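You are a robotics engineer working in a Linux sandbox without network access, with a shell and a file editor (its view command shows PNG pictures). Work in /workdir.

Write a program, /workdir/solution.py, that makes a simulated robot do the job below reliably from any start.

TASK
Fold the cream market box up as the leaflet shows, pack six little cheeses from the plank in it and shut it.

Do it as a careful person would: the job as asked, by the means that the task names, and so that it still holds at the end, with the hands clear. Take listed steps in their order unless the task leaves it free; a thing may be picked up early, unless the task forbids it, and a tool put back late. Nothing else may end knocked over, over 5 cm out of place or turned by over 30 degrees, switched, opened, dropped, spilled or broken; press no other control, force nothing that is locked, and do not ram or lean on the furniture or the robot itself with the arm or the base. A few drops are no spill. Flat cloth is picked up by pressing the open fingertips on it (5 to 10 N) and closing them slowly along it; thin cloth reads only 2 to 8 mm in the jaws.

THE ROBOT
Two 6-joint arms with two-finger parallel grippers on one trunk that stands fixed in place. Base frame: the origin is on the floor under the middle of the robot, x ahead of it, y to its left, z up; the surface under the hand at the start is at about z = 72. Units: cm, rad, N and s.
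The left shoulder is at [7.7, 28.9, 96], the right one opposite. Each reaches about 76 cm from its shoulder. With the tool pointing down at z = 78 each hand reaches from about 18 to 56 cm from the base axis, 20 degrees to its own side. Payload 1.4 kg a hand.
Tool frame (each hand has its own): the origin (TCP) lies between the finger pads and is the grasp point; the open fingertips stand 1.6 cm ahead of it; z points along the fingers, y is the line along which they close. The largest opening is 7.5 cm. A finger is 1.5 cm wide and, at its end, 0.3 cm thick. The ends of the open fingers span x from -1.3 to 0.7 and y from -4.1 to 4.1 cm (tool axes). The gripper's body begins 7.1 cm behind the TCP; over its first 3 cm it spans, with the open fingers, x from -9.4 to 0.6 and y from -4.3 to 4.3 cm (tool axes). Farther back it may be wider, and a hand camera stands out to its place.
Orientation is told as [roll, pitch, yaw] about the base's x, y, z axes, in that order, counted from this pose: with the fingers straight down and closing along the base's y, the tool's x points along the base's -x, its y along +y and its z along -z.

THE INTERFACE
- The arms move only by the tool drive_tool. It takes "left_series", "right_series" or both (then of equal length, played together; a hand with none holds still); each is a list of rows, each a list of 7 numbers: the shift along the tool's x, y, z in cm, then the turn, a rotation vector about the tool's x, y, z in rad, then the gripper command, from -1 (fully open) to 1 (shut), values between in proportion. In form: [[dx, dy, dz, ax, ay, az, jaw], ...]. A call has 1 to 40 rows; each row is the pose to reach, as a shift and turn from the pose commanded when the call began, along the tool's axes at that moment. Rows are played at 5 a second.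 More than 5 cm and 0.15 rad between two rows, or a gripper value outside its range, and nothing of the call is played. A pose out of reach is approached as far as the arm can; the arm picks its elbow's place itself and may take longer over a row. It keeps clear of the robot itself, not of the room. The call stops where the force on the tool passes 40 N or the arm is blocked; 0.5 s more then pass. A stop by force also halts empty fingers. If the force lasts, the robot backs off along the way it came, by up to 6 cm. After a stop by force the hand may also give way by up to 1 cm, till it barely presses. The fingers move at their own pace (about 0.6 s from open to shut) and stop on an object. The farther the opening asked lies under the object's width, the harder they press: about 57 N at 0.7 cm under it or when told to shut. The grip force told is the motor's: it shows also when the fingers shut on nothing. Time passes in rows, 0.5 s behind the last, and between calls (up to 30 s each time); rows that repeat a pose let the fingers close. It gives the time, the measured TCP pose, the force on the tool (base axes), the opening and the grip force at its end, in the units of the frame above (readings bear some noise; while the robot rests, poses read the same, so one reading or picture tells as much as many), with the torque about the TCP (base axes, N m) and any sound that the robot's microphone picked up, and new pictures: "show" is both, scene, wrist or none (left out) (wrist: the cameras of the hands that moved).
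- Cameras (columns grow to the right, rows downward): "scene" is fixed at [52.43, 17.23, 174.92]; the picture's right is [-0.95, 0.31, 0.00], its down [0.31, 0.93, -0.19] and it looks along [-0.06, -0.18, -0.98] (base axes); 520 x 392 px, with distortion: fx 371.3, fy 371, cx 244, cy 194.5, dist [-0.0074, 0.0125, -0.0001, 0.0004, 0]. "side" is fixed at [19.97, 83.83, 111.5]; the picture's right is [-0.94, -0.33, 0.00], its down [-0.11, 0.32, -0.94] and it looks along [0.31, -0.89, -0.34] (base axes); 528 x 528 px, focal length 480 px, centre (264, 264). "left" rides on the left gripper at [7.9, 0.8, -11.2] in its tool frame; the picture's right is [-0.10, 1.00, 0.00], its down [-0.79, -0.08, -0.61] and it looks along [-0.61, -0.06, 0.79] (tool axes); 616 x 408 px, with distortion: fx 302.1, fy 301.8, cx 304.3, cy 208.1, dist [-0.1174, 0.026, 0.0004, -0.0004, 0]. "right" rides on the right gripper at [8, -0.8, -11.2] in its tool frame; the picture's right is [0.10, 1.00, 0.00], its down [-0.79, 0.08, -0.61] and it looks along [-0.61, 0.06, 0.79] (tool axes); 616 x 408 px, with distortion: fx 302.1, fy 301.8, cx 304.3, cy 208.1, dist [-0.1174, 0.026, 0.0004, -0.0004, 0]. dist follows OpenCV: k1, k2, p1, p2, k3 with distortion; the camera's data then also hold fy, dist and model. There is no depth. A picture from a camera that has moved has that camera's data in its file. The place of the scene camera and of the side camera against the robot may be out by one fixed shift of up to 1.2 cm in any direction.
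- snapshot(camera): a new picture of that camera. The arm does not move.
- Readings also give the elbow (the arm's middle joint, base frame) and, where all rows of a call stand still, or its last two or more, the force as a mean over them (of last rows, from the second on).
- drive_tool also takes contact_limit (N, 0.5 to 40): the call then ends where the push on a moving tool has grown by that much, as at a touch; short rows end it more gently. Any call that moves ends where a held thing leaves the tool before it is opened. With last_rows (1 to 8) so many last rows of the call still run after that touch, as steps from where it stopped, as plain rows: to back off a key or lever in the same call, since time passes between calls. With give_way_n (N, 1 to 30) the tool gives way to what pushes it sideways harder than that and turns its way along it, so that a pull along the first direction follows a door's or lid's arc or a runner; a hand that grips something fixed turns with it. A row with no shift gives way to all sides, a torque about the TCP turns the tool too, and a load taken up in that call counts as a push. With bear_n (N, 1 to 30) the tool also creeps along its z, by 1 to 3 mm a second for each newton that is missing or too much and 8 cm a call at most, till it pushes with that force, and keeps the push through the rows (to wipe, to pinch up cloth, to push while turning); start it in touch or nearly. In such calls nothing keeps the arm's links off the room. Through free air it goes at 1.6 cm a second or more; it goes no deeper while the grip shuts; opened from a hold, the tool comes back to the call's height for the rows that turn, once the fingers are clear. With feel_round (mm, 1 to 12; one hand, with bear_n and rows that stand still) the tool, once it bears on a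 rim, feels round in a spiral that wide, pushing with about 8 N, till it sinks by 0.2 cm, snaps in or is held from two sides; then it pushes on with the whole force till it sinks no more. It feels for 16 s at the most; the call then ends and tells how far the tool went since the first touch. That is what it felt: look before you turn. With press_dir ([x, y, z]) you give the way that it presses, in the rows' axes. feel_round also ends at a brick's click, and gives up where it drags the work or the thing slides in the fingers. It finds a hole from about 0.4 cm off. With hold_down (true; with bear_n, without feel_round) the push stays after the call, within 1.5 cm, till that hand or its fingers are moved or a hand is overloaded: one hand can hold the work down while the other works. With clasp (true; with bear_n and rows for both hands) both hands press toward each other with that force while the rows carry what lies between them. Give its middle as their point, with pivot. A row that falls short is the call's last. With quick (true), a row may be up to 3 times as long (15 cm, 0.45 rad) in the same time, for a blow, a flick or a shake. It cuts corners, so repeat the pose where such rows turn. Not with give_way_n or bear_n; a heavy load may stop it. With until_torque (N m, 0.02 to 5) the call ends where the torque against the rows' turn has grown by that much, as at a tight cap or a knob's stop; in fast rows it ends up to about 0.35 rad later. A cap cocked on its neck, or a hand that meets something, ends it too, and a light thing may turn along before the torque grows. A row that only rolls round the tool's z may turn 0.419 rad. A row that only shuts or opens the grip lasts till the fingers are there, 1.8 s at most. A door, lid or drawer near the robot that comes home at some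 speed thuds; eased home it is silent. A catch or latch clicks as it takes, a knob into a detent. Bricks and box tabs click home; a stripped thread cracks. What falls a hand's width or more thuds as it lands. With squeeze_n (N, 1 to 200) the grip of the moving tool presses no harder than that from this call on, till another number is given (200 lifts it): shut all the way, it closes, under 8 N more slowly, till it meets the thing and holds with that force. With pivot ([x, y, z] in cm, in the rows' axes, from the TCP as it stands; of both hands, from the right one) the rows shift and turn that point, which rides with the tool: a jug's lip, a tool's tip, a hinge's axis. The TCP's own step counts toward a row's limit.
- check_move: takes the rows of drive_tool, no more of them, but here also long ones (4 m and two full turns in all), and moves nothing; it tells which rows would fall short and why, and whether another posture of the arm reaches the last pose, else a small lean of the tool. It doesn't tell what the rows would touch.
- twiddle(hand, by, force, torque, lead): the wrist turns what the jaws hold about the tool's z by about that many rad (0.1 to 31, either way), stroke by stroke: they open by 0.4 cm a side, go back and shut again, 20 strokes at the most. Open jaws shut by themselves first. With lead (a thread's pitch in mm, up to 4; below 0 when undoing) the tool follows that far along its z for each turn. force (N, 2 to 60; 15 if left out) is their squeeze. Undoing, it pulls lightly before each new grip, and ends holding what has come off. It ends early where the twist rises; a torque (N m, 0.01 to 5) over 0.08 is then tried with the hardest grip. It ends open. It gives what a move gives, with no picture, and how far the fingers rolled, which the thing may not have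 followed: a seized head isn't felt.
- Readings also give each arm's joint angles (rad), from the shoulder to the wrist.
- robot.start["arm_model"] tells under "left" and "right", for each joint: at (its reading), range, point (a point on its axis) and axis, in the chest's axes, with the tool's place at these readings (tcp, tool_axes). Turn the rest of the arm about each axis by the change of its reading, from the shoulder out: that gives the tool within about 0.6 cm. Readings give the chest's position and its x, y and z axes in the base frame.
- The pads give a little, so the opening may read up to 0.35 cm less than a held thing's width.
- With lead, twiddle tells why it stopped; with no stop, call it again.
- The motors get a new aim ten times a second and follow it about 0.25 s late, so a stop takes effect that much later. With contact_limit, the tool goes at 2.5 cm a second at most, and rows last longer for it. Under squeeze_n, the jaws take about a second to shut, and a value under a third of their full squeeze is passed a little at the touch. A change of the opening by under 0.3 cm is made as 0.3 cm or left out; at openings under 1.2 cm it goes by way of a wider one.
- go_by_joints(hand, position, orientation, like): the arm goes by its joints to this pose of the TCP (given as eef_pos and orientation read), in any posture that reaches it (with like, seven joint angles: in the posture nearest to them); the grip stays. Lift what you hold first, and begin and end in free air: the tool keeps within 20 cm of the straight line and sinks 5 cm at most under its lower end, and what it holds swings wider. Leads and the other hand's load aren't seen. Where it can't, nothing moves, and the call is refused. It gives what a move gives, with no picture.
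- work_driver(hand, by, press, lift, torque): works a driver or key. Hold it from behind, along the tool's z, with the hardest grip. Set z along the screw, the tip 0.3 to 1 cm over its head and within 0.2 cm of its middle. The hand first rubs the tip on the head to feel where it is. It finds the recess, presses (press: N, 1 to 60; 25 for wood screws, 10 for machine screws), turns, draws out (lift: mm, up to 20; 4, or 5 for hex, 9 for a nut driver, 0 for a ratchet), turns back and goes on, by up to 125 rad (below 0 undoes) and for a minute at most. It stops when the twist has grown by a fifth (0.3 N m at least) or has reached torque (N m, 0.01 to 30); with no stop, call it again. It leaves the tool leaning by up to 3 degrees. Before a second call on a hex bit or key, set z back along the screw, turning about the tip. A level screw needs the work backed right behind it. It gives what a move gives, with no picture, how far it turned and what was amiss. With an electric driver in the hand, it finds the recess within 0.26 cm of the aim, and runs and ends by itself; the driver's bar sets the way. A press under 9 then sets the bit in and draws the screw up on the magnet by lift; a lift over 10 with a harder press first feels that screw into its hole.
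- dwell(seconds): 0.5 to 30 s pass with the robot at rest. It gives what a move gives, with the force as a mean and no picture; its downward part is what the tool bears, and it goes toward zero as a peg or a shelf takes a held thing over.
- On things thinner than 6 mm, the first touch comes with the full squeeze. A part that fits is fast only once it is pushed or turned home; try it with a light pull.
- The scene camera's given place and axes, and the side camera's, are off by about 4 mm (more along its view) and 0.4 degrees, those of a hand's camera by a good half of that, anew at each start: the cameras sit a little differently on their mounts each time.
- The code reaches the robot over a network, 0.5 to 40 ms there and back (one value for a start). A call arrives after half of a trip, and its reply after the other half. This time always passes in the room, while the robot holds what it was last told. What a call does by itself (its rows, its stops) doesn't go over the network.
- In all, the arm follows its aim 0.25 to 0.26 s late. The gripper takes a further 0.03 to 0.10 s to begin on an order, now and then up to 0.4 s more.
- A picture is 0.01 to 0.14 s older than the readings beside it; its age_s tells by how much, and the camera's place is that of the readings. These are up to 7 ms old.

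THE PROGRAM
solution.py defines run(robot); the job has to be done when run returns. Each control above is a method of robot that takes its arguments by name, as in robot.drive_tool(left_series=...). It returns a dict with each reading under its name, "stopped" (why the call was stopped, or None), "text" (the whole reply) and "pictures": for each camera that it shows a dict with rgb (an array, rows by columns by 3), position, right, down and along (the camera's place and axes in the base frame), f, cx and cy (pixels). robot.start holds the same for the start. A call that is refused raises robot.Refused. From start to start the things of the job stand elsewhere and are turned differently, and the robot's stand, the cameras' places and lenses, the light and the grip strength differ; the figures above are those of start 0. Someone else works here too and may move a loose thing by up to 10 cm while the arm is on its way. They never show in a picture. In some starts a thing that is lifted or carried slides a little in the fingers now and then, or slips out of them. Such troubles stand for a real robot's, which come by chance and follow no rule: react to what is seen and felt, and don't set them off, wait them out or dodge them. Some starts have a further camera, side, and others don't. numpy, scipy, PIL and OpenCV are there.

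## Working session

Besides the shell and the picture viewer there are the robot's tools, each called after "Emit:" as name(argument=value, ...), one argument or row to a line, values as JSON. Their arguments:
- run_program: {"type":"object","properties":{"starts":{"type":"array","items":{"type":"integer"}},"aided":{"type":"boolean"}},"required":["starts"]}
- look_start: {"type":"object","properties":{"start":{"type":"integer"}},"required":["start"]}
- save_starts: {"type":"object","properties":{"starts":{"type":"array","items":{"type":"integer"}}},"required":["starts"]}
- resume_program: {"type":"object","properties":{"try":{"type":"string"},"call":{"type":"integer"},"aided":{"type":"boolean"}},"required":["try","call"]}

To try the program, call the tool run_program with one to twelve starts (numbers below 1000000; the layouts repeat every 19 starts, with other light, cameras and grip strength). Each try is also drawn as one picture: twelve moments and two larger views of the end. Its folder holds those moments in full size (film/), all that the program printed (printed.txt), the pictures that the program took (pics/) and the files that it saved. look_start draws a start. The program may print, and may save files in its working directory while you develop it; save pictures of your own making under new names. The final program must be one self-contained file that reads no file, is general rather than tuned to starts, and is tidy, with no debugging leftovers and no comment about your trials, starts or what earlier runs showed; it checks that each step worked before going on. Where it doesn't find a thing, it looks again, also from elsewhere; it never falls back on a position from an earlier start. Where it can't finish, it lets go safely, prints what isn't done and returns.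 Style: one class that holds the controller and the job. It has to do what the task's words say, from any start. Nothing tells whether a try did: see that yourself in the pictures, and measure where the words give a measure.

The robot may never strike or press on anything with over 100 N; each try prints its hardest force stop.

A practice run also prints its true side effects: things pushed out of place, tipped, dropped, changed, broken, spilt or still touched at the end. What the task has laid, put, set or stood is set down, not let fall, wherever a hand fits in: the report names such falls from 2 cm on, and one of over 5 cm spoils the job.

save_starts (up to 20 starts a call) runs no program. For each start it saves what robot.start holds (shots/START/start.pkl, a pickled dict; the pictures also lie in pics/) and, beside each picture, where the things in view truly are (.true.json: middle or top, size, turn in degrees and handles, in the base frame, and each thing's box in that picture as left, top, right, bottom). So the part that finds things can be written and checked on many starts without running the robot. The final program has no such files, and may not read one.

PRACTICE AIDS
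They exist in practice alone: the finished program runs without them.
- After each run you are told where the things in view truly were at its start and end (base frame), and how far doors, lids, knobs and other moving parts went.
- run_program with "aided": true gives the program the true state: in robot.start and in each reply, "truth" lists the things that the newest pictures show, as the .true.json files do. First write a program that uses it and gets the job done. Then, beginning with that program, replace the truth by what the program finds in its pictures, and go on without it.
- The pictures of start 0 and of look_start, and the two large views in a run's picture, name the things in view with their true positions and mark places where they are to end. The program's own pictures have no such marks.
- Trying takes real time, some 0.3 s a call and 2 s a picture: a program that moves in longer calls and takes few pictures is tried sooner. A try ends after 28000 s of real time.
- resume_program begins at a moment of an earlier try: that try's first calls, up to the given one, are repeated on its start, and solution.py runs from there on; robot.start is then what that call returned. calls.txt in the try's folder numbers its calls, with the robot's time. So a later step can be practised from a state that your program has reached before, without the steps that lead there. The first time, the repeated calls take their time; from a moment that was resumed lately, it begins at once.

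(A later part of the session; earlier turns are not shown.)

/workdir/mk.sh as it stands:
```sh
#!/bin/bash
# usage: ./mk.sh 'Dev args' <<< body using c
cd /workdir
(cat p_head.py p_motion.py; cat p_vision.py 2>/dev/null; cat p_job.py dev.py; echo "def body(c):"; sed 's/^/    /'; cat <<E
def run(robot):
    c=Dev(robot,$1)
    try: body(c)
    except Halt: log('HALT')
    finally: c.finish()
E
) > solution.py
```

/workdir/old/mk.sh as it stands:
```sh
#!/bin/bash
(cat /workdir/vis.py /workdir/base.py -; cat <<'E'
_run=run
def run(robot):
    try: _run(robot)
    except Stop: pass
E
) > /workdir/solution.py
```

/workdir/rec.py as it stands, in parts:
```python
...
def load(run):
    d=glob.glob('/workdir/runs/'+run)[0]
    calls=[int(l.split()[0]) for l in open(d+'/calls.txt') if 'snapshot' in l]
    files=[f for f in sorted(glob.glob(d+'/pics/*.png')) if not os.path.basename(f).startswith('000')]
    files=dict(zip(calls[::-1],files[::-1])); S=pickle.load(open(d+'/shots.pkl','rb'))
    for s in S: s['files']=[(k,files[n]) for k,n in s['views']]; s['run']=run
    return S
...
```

View /workdir/runs/082_start129/film.png

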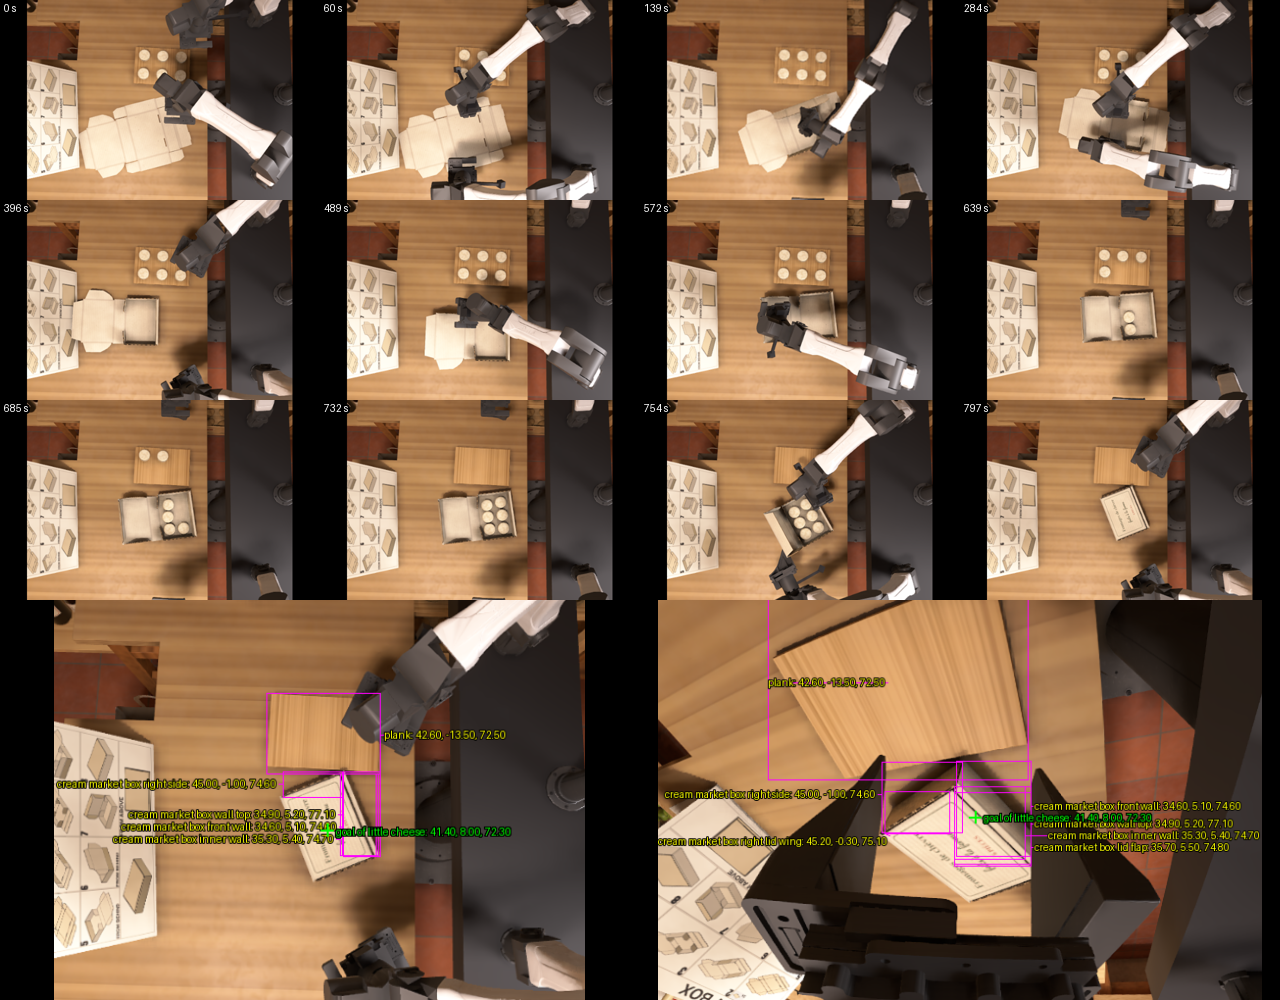

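```bash
cd /workdir && python3 - <<'E'
import json,cv2,numpy as np,glob
xs=np.arange(66,106,0.04)[::-1]; ys=np.arange(-8,52,0.04)[::-1]
P=np.stack([*np.meshgrid(xs,ys,indexing='ij'),np.full((len(xs),len(ys)),72.05)],-1)
def proj(j,P):
    R=np.array([j['right'],j['down'],j['along']]); L=(P-np.array(j['position']))@R.T
    f=L[...,:2]/np.maximum(L[...,2:],.5); r=(f**2).sum(-1,keepdims=True); d=j.get('dist',[0,0])
    px=f*(1+d[0]*r+d[1]*r*r)*j['f']+[j['cx'],j['cy']]
    return px,(L[...,2]>1)&(r[...,0]<2)
sc=[]
for f in glob.glob('runs/081_start104/pics/*.json')+glob.glob('runs/08[12]_start*/pics/000_*.json'):
    j=json.load(open(f)); px,ok=proj(j,P[::50,::50]); h,w=(408,616) if 'left' in f or 'right' in f else (392,520)
    ok&=(px[...,0]>0)&(px[...,0]<w)&(px[...,1]>0)&(px[...,1]<h)
    if ok.mean()>.6:
        a=np.abs(np.cross(np.diff(px,axis=0)[:,:-1],np.diff(px,axis=1)[:-1]))*ok[:-1,:-1]
        sc.append((np.sqrt(a).sum(),ok.mean(),f))
sc.sort(reverse=True); print(*sc[:8],sep='\n')
ims=[]
for _,_,f in sc[:4]:
    j=json.load(open(f)); px,ok=proj(j,P); im=cv2.imread(f.replace('.json','.png'))
    ims.append(cv2.resize(cv2.remap(im,px.astype(np.float32),None,cv2.INTER_CUBIC),None,fx=.6,fy=.6,interpolation=cv2.INTER_AREA))
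cv2.imwrite('tmp/leaf.png',np.vstack([np.hstack(ims[:2]),np.hstack(ims[2:])]))
E
```

```text
(np.float64(4507.602481015418), np.float64(0.975), 'runs/081_start104/pics/416_scene.json')
(np.float64(4507.602481015418), np.float64(0.975), 'runs/081_start104/pics/405_scene.json')
(np.float64(4507.602481015418), np.float64(0.975), 'runs/081_start104/pics/400_scene.json')
(np.float64(4507.602481015418), np.float64(0.975), 'runs/081_start104/pics/395_scene.json')
(np.float64(4507.602481015418), np.float64(0.975), 'runs/081_start104/pics/390_scene.json')
(np.float64(4507.602481015418), np.float64(0.975), 'runs/081_start104/pics/383_scene.json')
(np.float64(4507.602481015418), np.float64(0.975), 'runs/081_start104/pics/381_scene.json')
(np.float64(4507.602481015418), np.float64(0.975), 'runs/081_start104/pics/376_scene.json')<stdin>:14: DeprecationWarning: Arrays of 2-dimensional vectors are deprecated. Use arrays of 3-dimensional vectors instead. (deprecated in NumPy 2.0)
```

View /workdir/tmp/leaf.png

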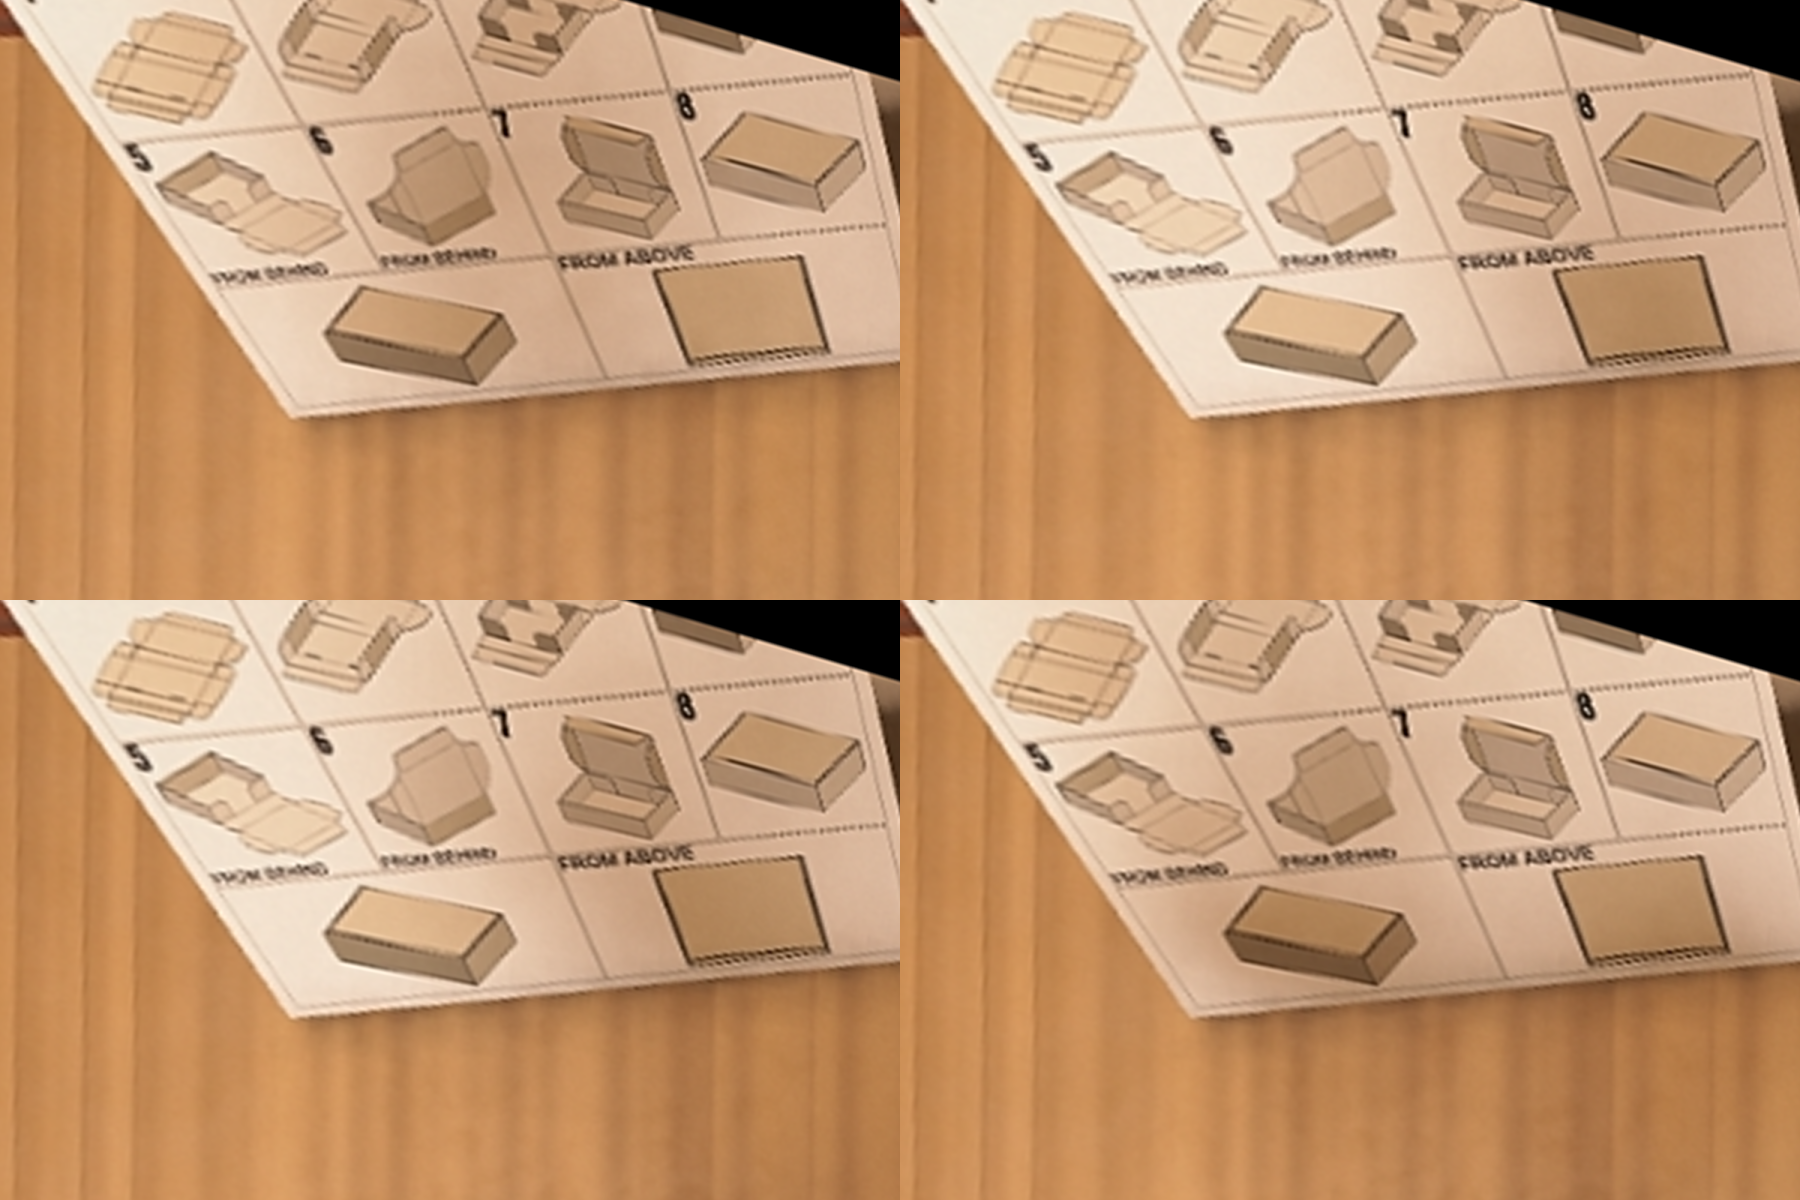

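```bash
cd /workdir && python3 - <<'E'
import glob,difflib,os
def seq(d): return [l.split() for l in open(d+'/calls.txt')]
ref=[x[3][0:2] for x in seq('runs/081_start101')]
for d in sorted(glob.glob('runs/08[12]_start*')):
    s=seq(d); k=[x[3][0:2] for x in s]
    out=[]
    for op,a,b,c,e in difflib.SequenceMatcher(None,ref,k,autojunk=False).get_opcodes():
        if op!='equal': out.append('%s@%s(t%s):%s'%(op[:3],c,s[min(c,len(s)-1)][1],''.join(x[0] if x!='dw' else 'w' for x in k[c:e]) or '-%d'%(b-a)))
    print(d[-3:],int(d[-3:])%19,len(s),*out)
E
```

```text
100 5 375 ins@307(t640.6):sdsdsdd
101 6 368
102 7 368
103 8 368
104 9 390 ins@288(t606.1):sddddddddsds ins@311(t643.6):dsdsdsdddg
105 10 368
106 11 375 ins@277(t592.0):sdsdsdd
107 12 368
108 13 375 ins@262(t558.0):sdsdsdd
109 14 368
110 15 396 ins@248(t549.7):gdsdsdsddd ins@263(t572.2):ddsdsds ins@341(t690.6):gdsdsdsdddd
111 16 376 ins@257(t566.4):ddsdddsd
112 17 378 ins@158(t329.8):g ins@280(t596.6):sdsdsdddd
113 18 381 ins@158(t331.0):g ins@239(t527.2):ddsdssdddddd
114 0 369 ins@158(t336.4):g
115 1 368
116 2 368
117 3 375 ins@277(t587.7):sdsdsdd
118 4 377 ins@160(t336.3):ww ins@309(t632.4):sdsdsdd
121 7 368
128 14 377 ins@264(t573.6):sdsdsdddd
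129 15 398 ins@185(t388.5):ddddsssdssdddddwdssd ins@289(t623.9):dsdsdsdddg
```

```bash
cd /workdir && python3 - <<'E'
import json,cv2,numpy as np,glob,os
xs=np.arange(24,64,0.22)[::-1]; ys=np.arange(-30,22,0.22)[::-1]
P=np.stack([*np.meshgrid(xs,ys,indexing='ij'),np.full((len(xs),len(ys)),75.)],-1)
def proj(j,P):
    R=np.array([j['right'],j['down'],j['along']]); L=(P-np.array(j['position']))@R.T
    f=L[...,:2]/np.maximum(L[...,2:],.5); r=(f**2).sum(-1,keepdims=True); d=j.get('dist',[0,0])
    return f*(1+d[0]*r+d[1]*r*r)*j['f']+[j['cx'],j['cy']]
rows=[]
for d in ['081_start100','081_start104','081_start106','081_start108','082_start110','082_start111','082_start112','082_start113','082_start117','082_start118','082_start128','082_start129']:
    fs=sorted(glob.glob('runs/%s/pics/*_scene.json'%d))
    # overhead-only looks
    solo=[f for f in fs if not glob.glob(f[:-14]+'%03d_[lr]*.json'%(int(f[-14:-11])+1)) and int(f[-14:-11])>200]
    ims=[]
    for f in solo[-10:]:
        j=json.load(open(f)); im=cv2.remap(cv2.imread(f.replace('.json','.png')),proj(j,P).astype(np.float32),None,cv2.INTER_CUBIC)
        cv2.putText(im,d[-3:]+':'+f[-14:-11],(2,12),0,.45,(0,255,255),1); ims.append(cv2.resize(im,None,fx=.8,fy=.8,interpolation=cv2.INTER_AREA))
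    ims+= [ims[0]*0]*(10-len(ims)); rows.append(np.hstack(ims))
cv2.imwrite('tmp/ev1.png',np.vstack(rows[:6])); cv2.imwrite('tmp/ev2.png',np.vstack(rows[6:]))
E
```

```text
(no output)
```

View /workdir/tmp/ev1.png

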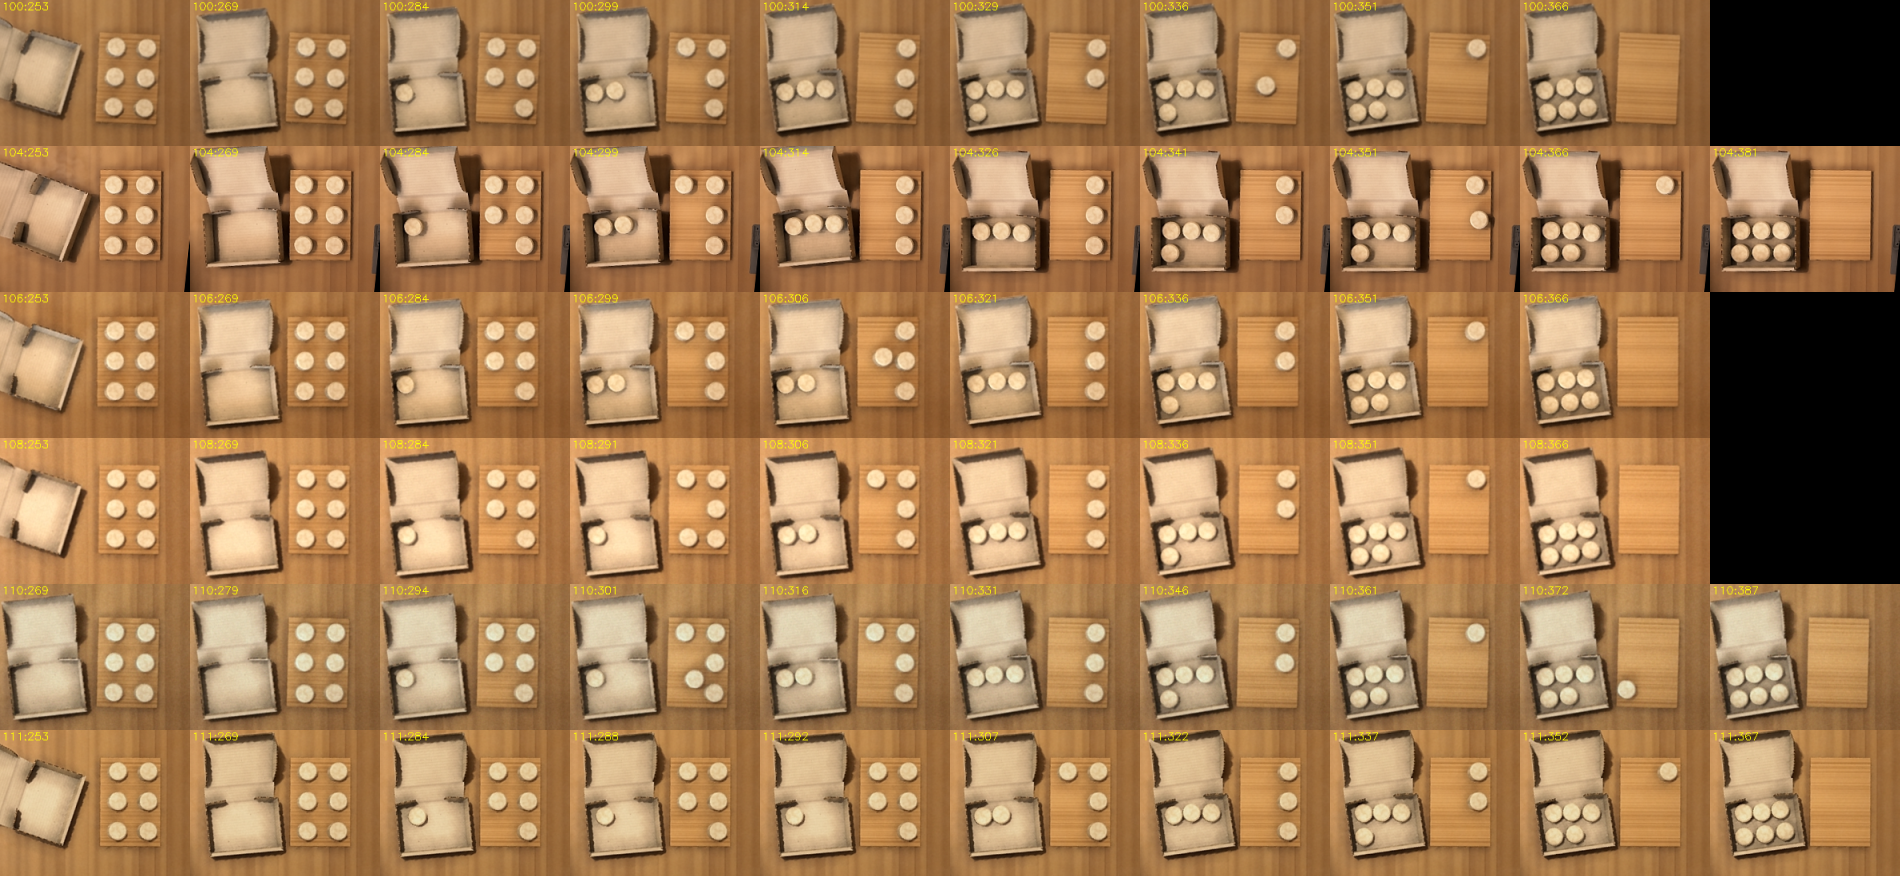

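View /workdir/tmp/ev2.png

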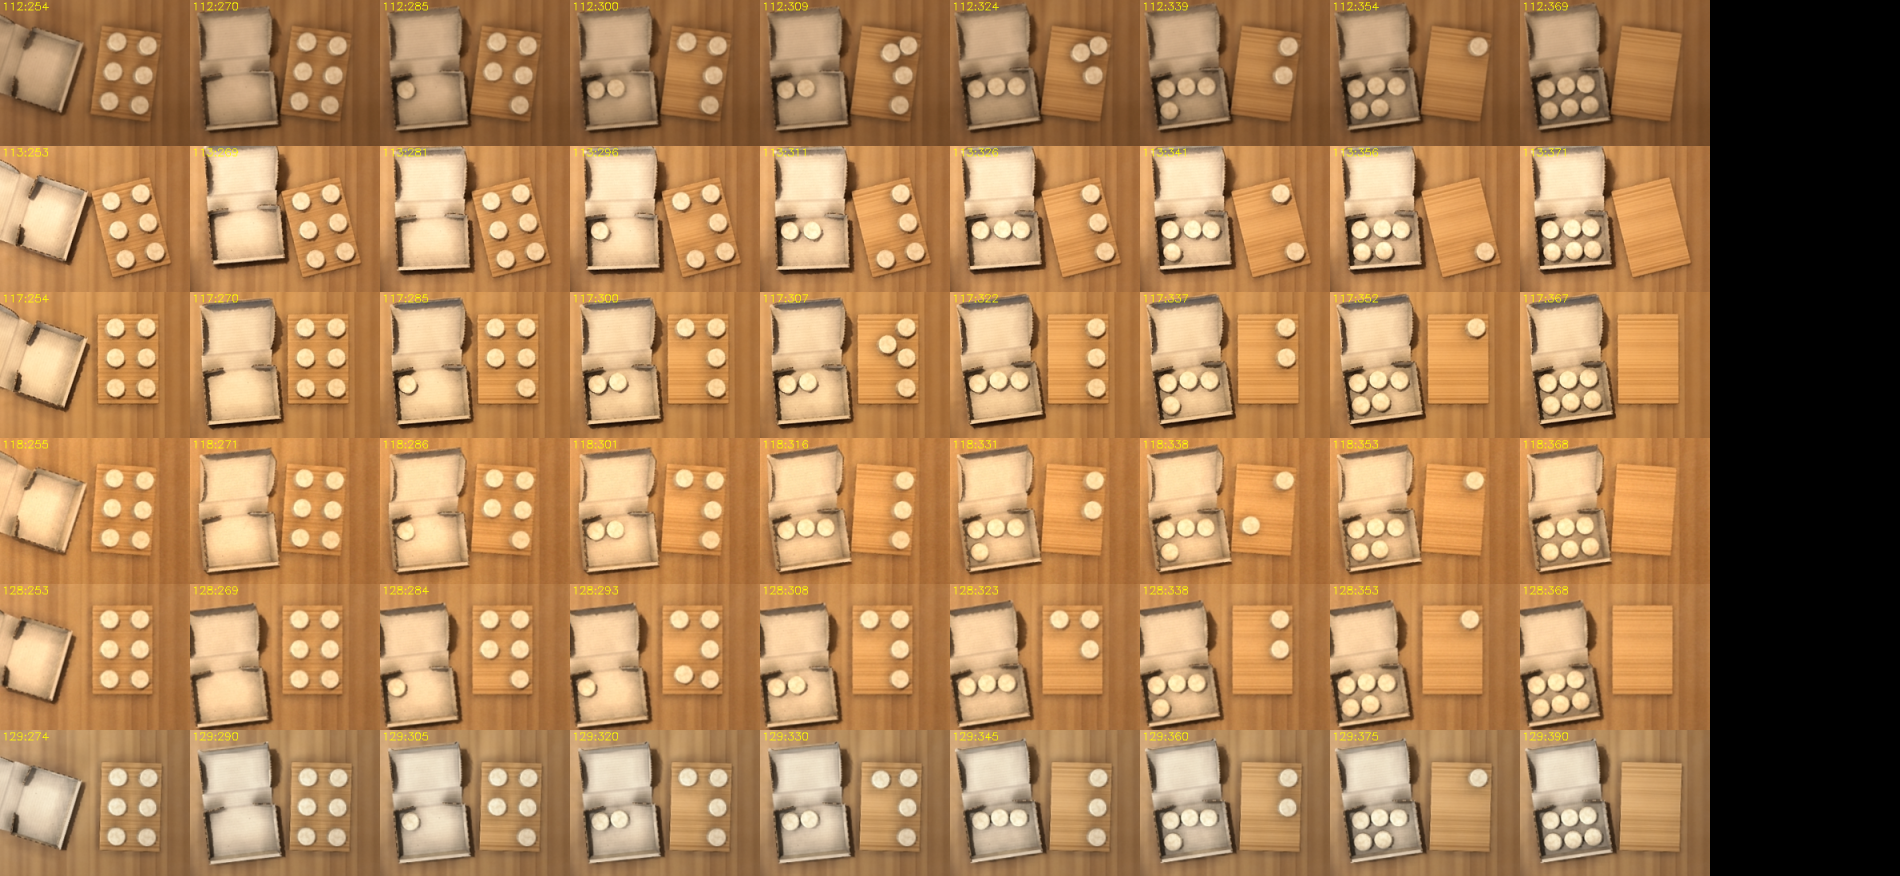

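```bash
cd /workdir && ./mk.sh 'tries=4' <<< "c.run()" && python3 -m py_compile solution.py
```

```text
(no output)
```

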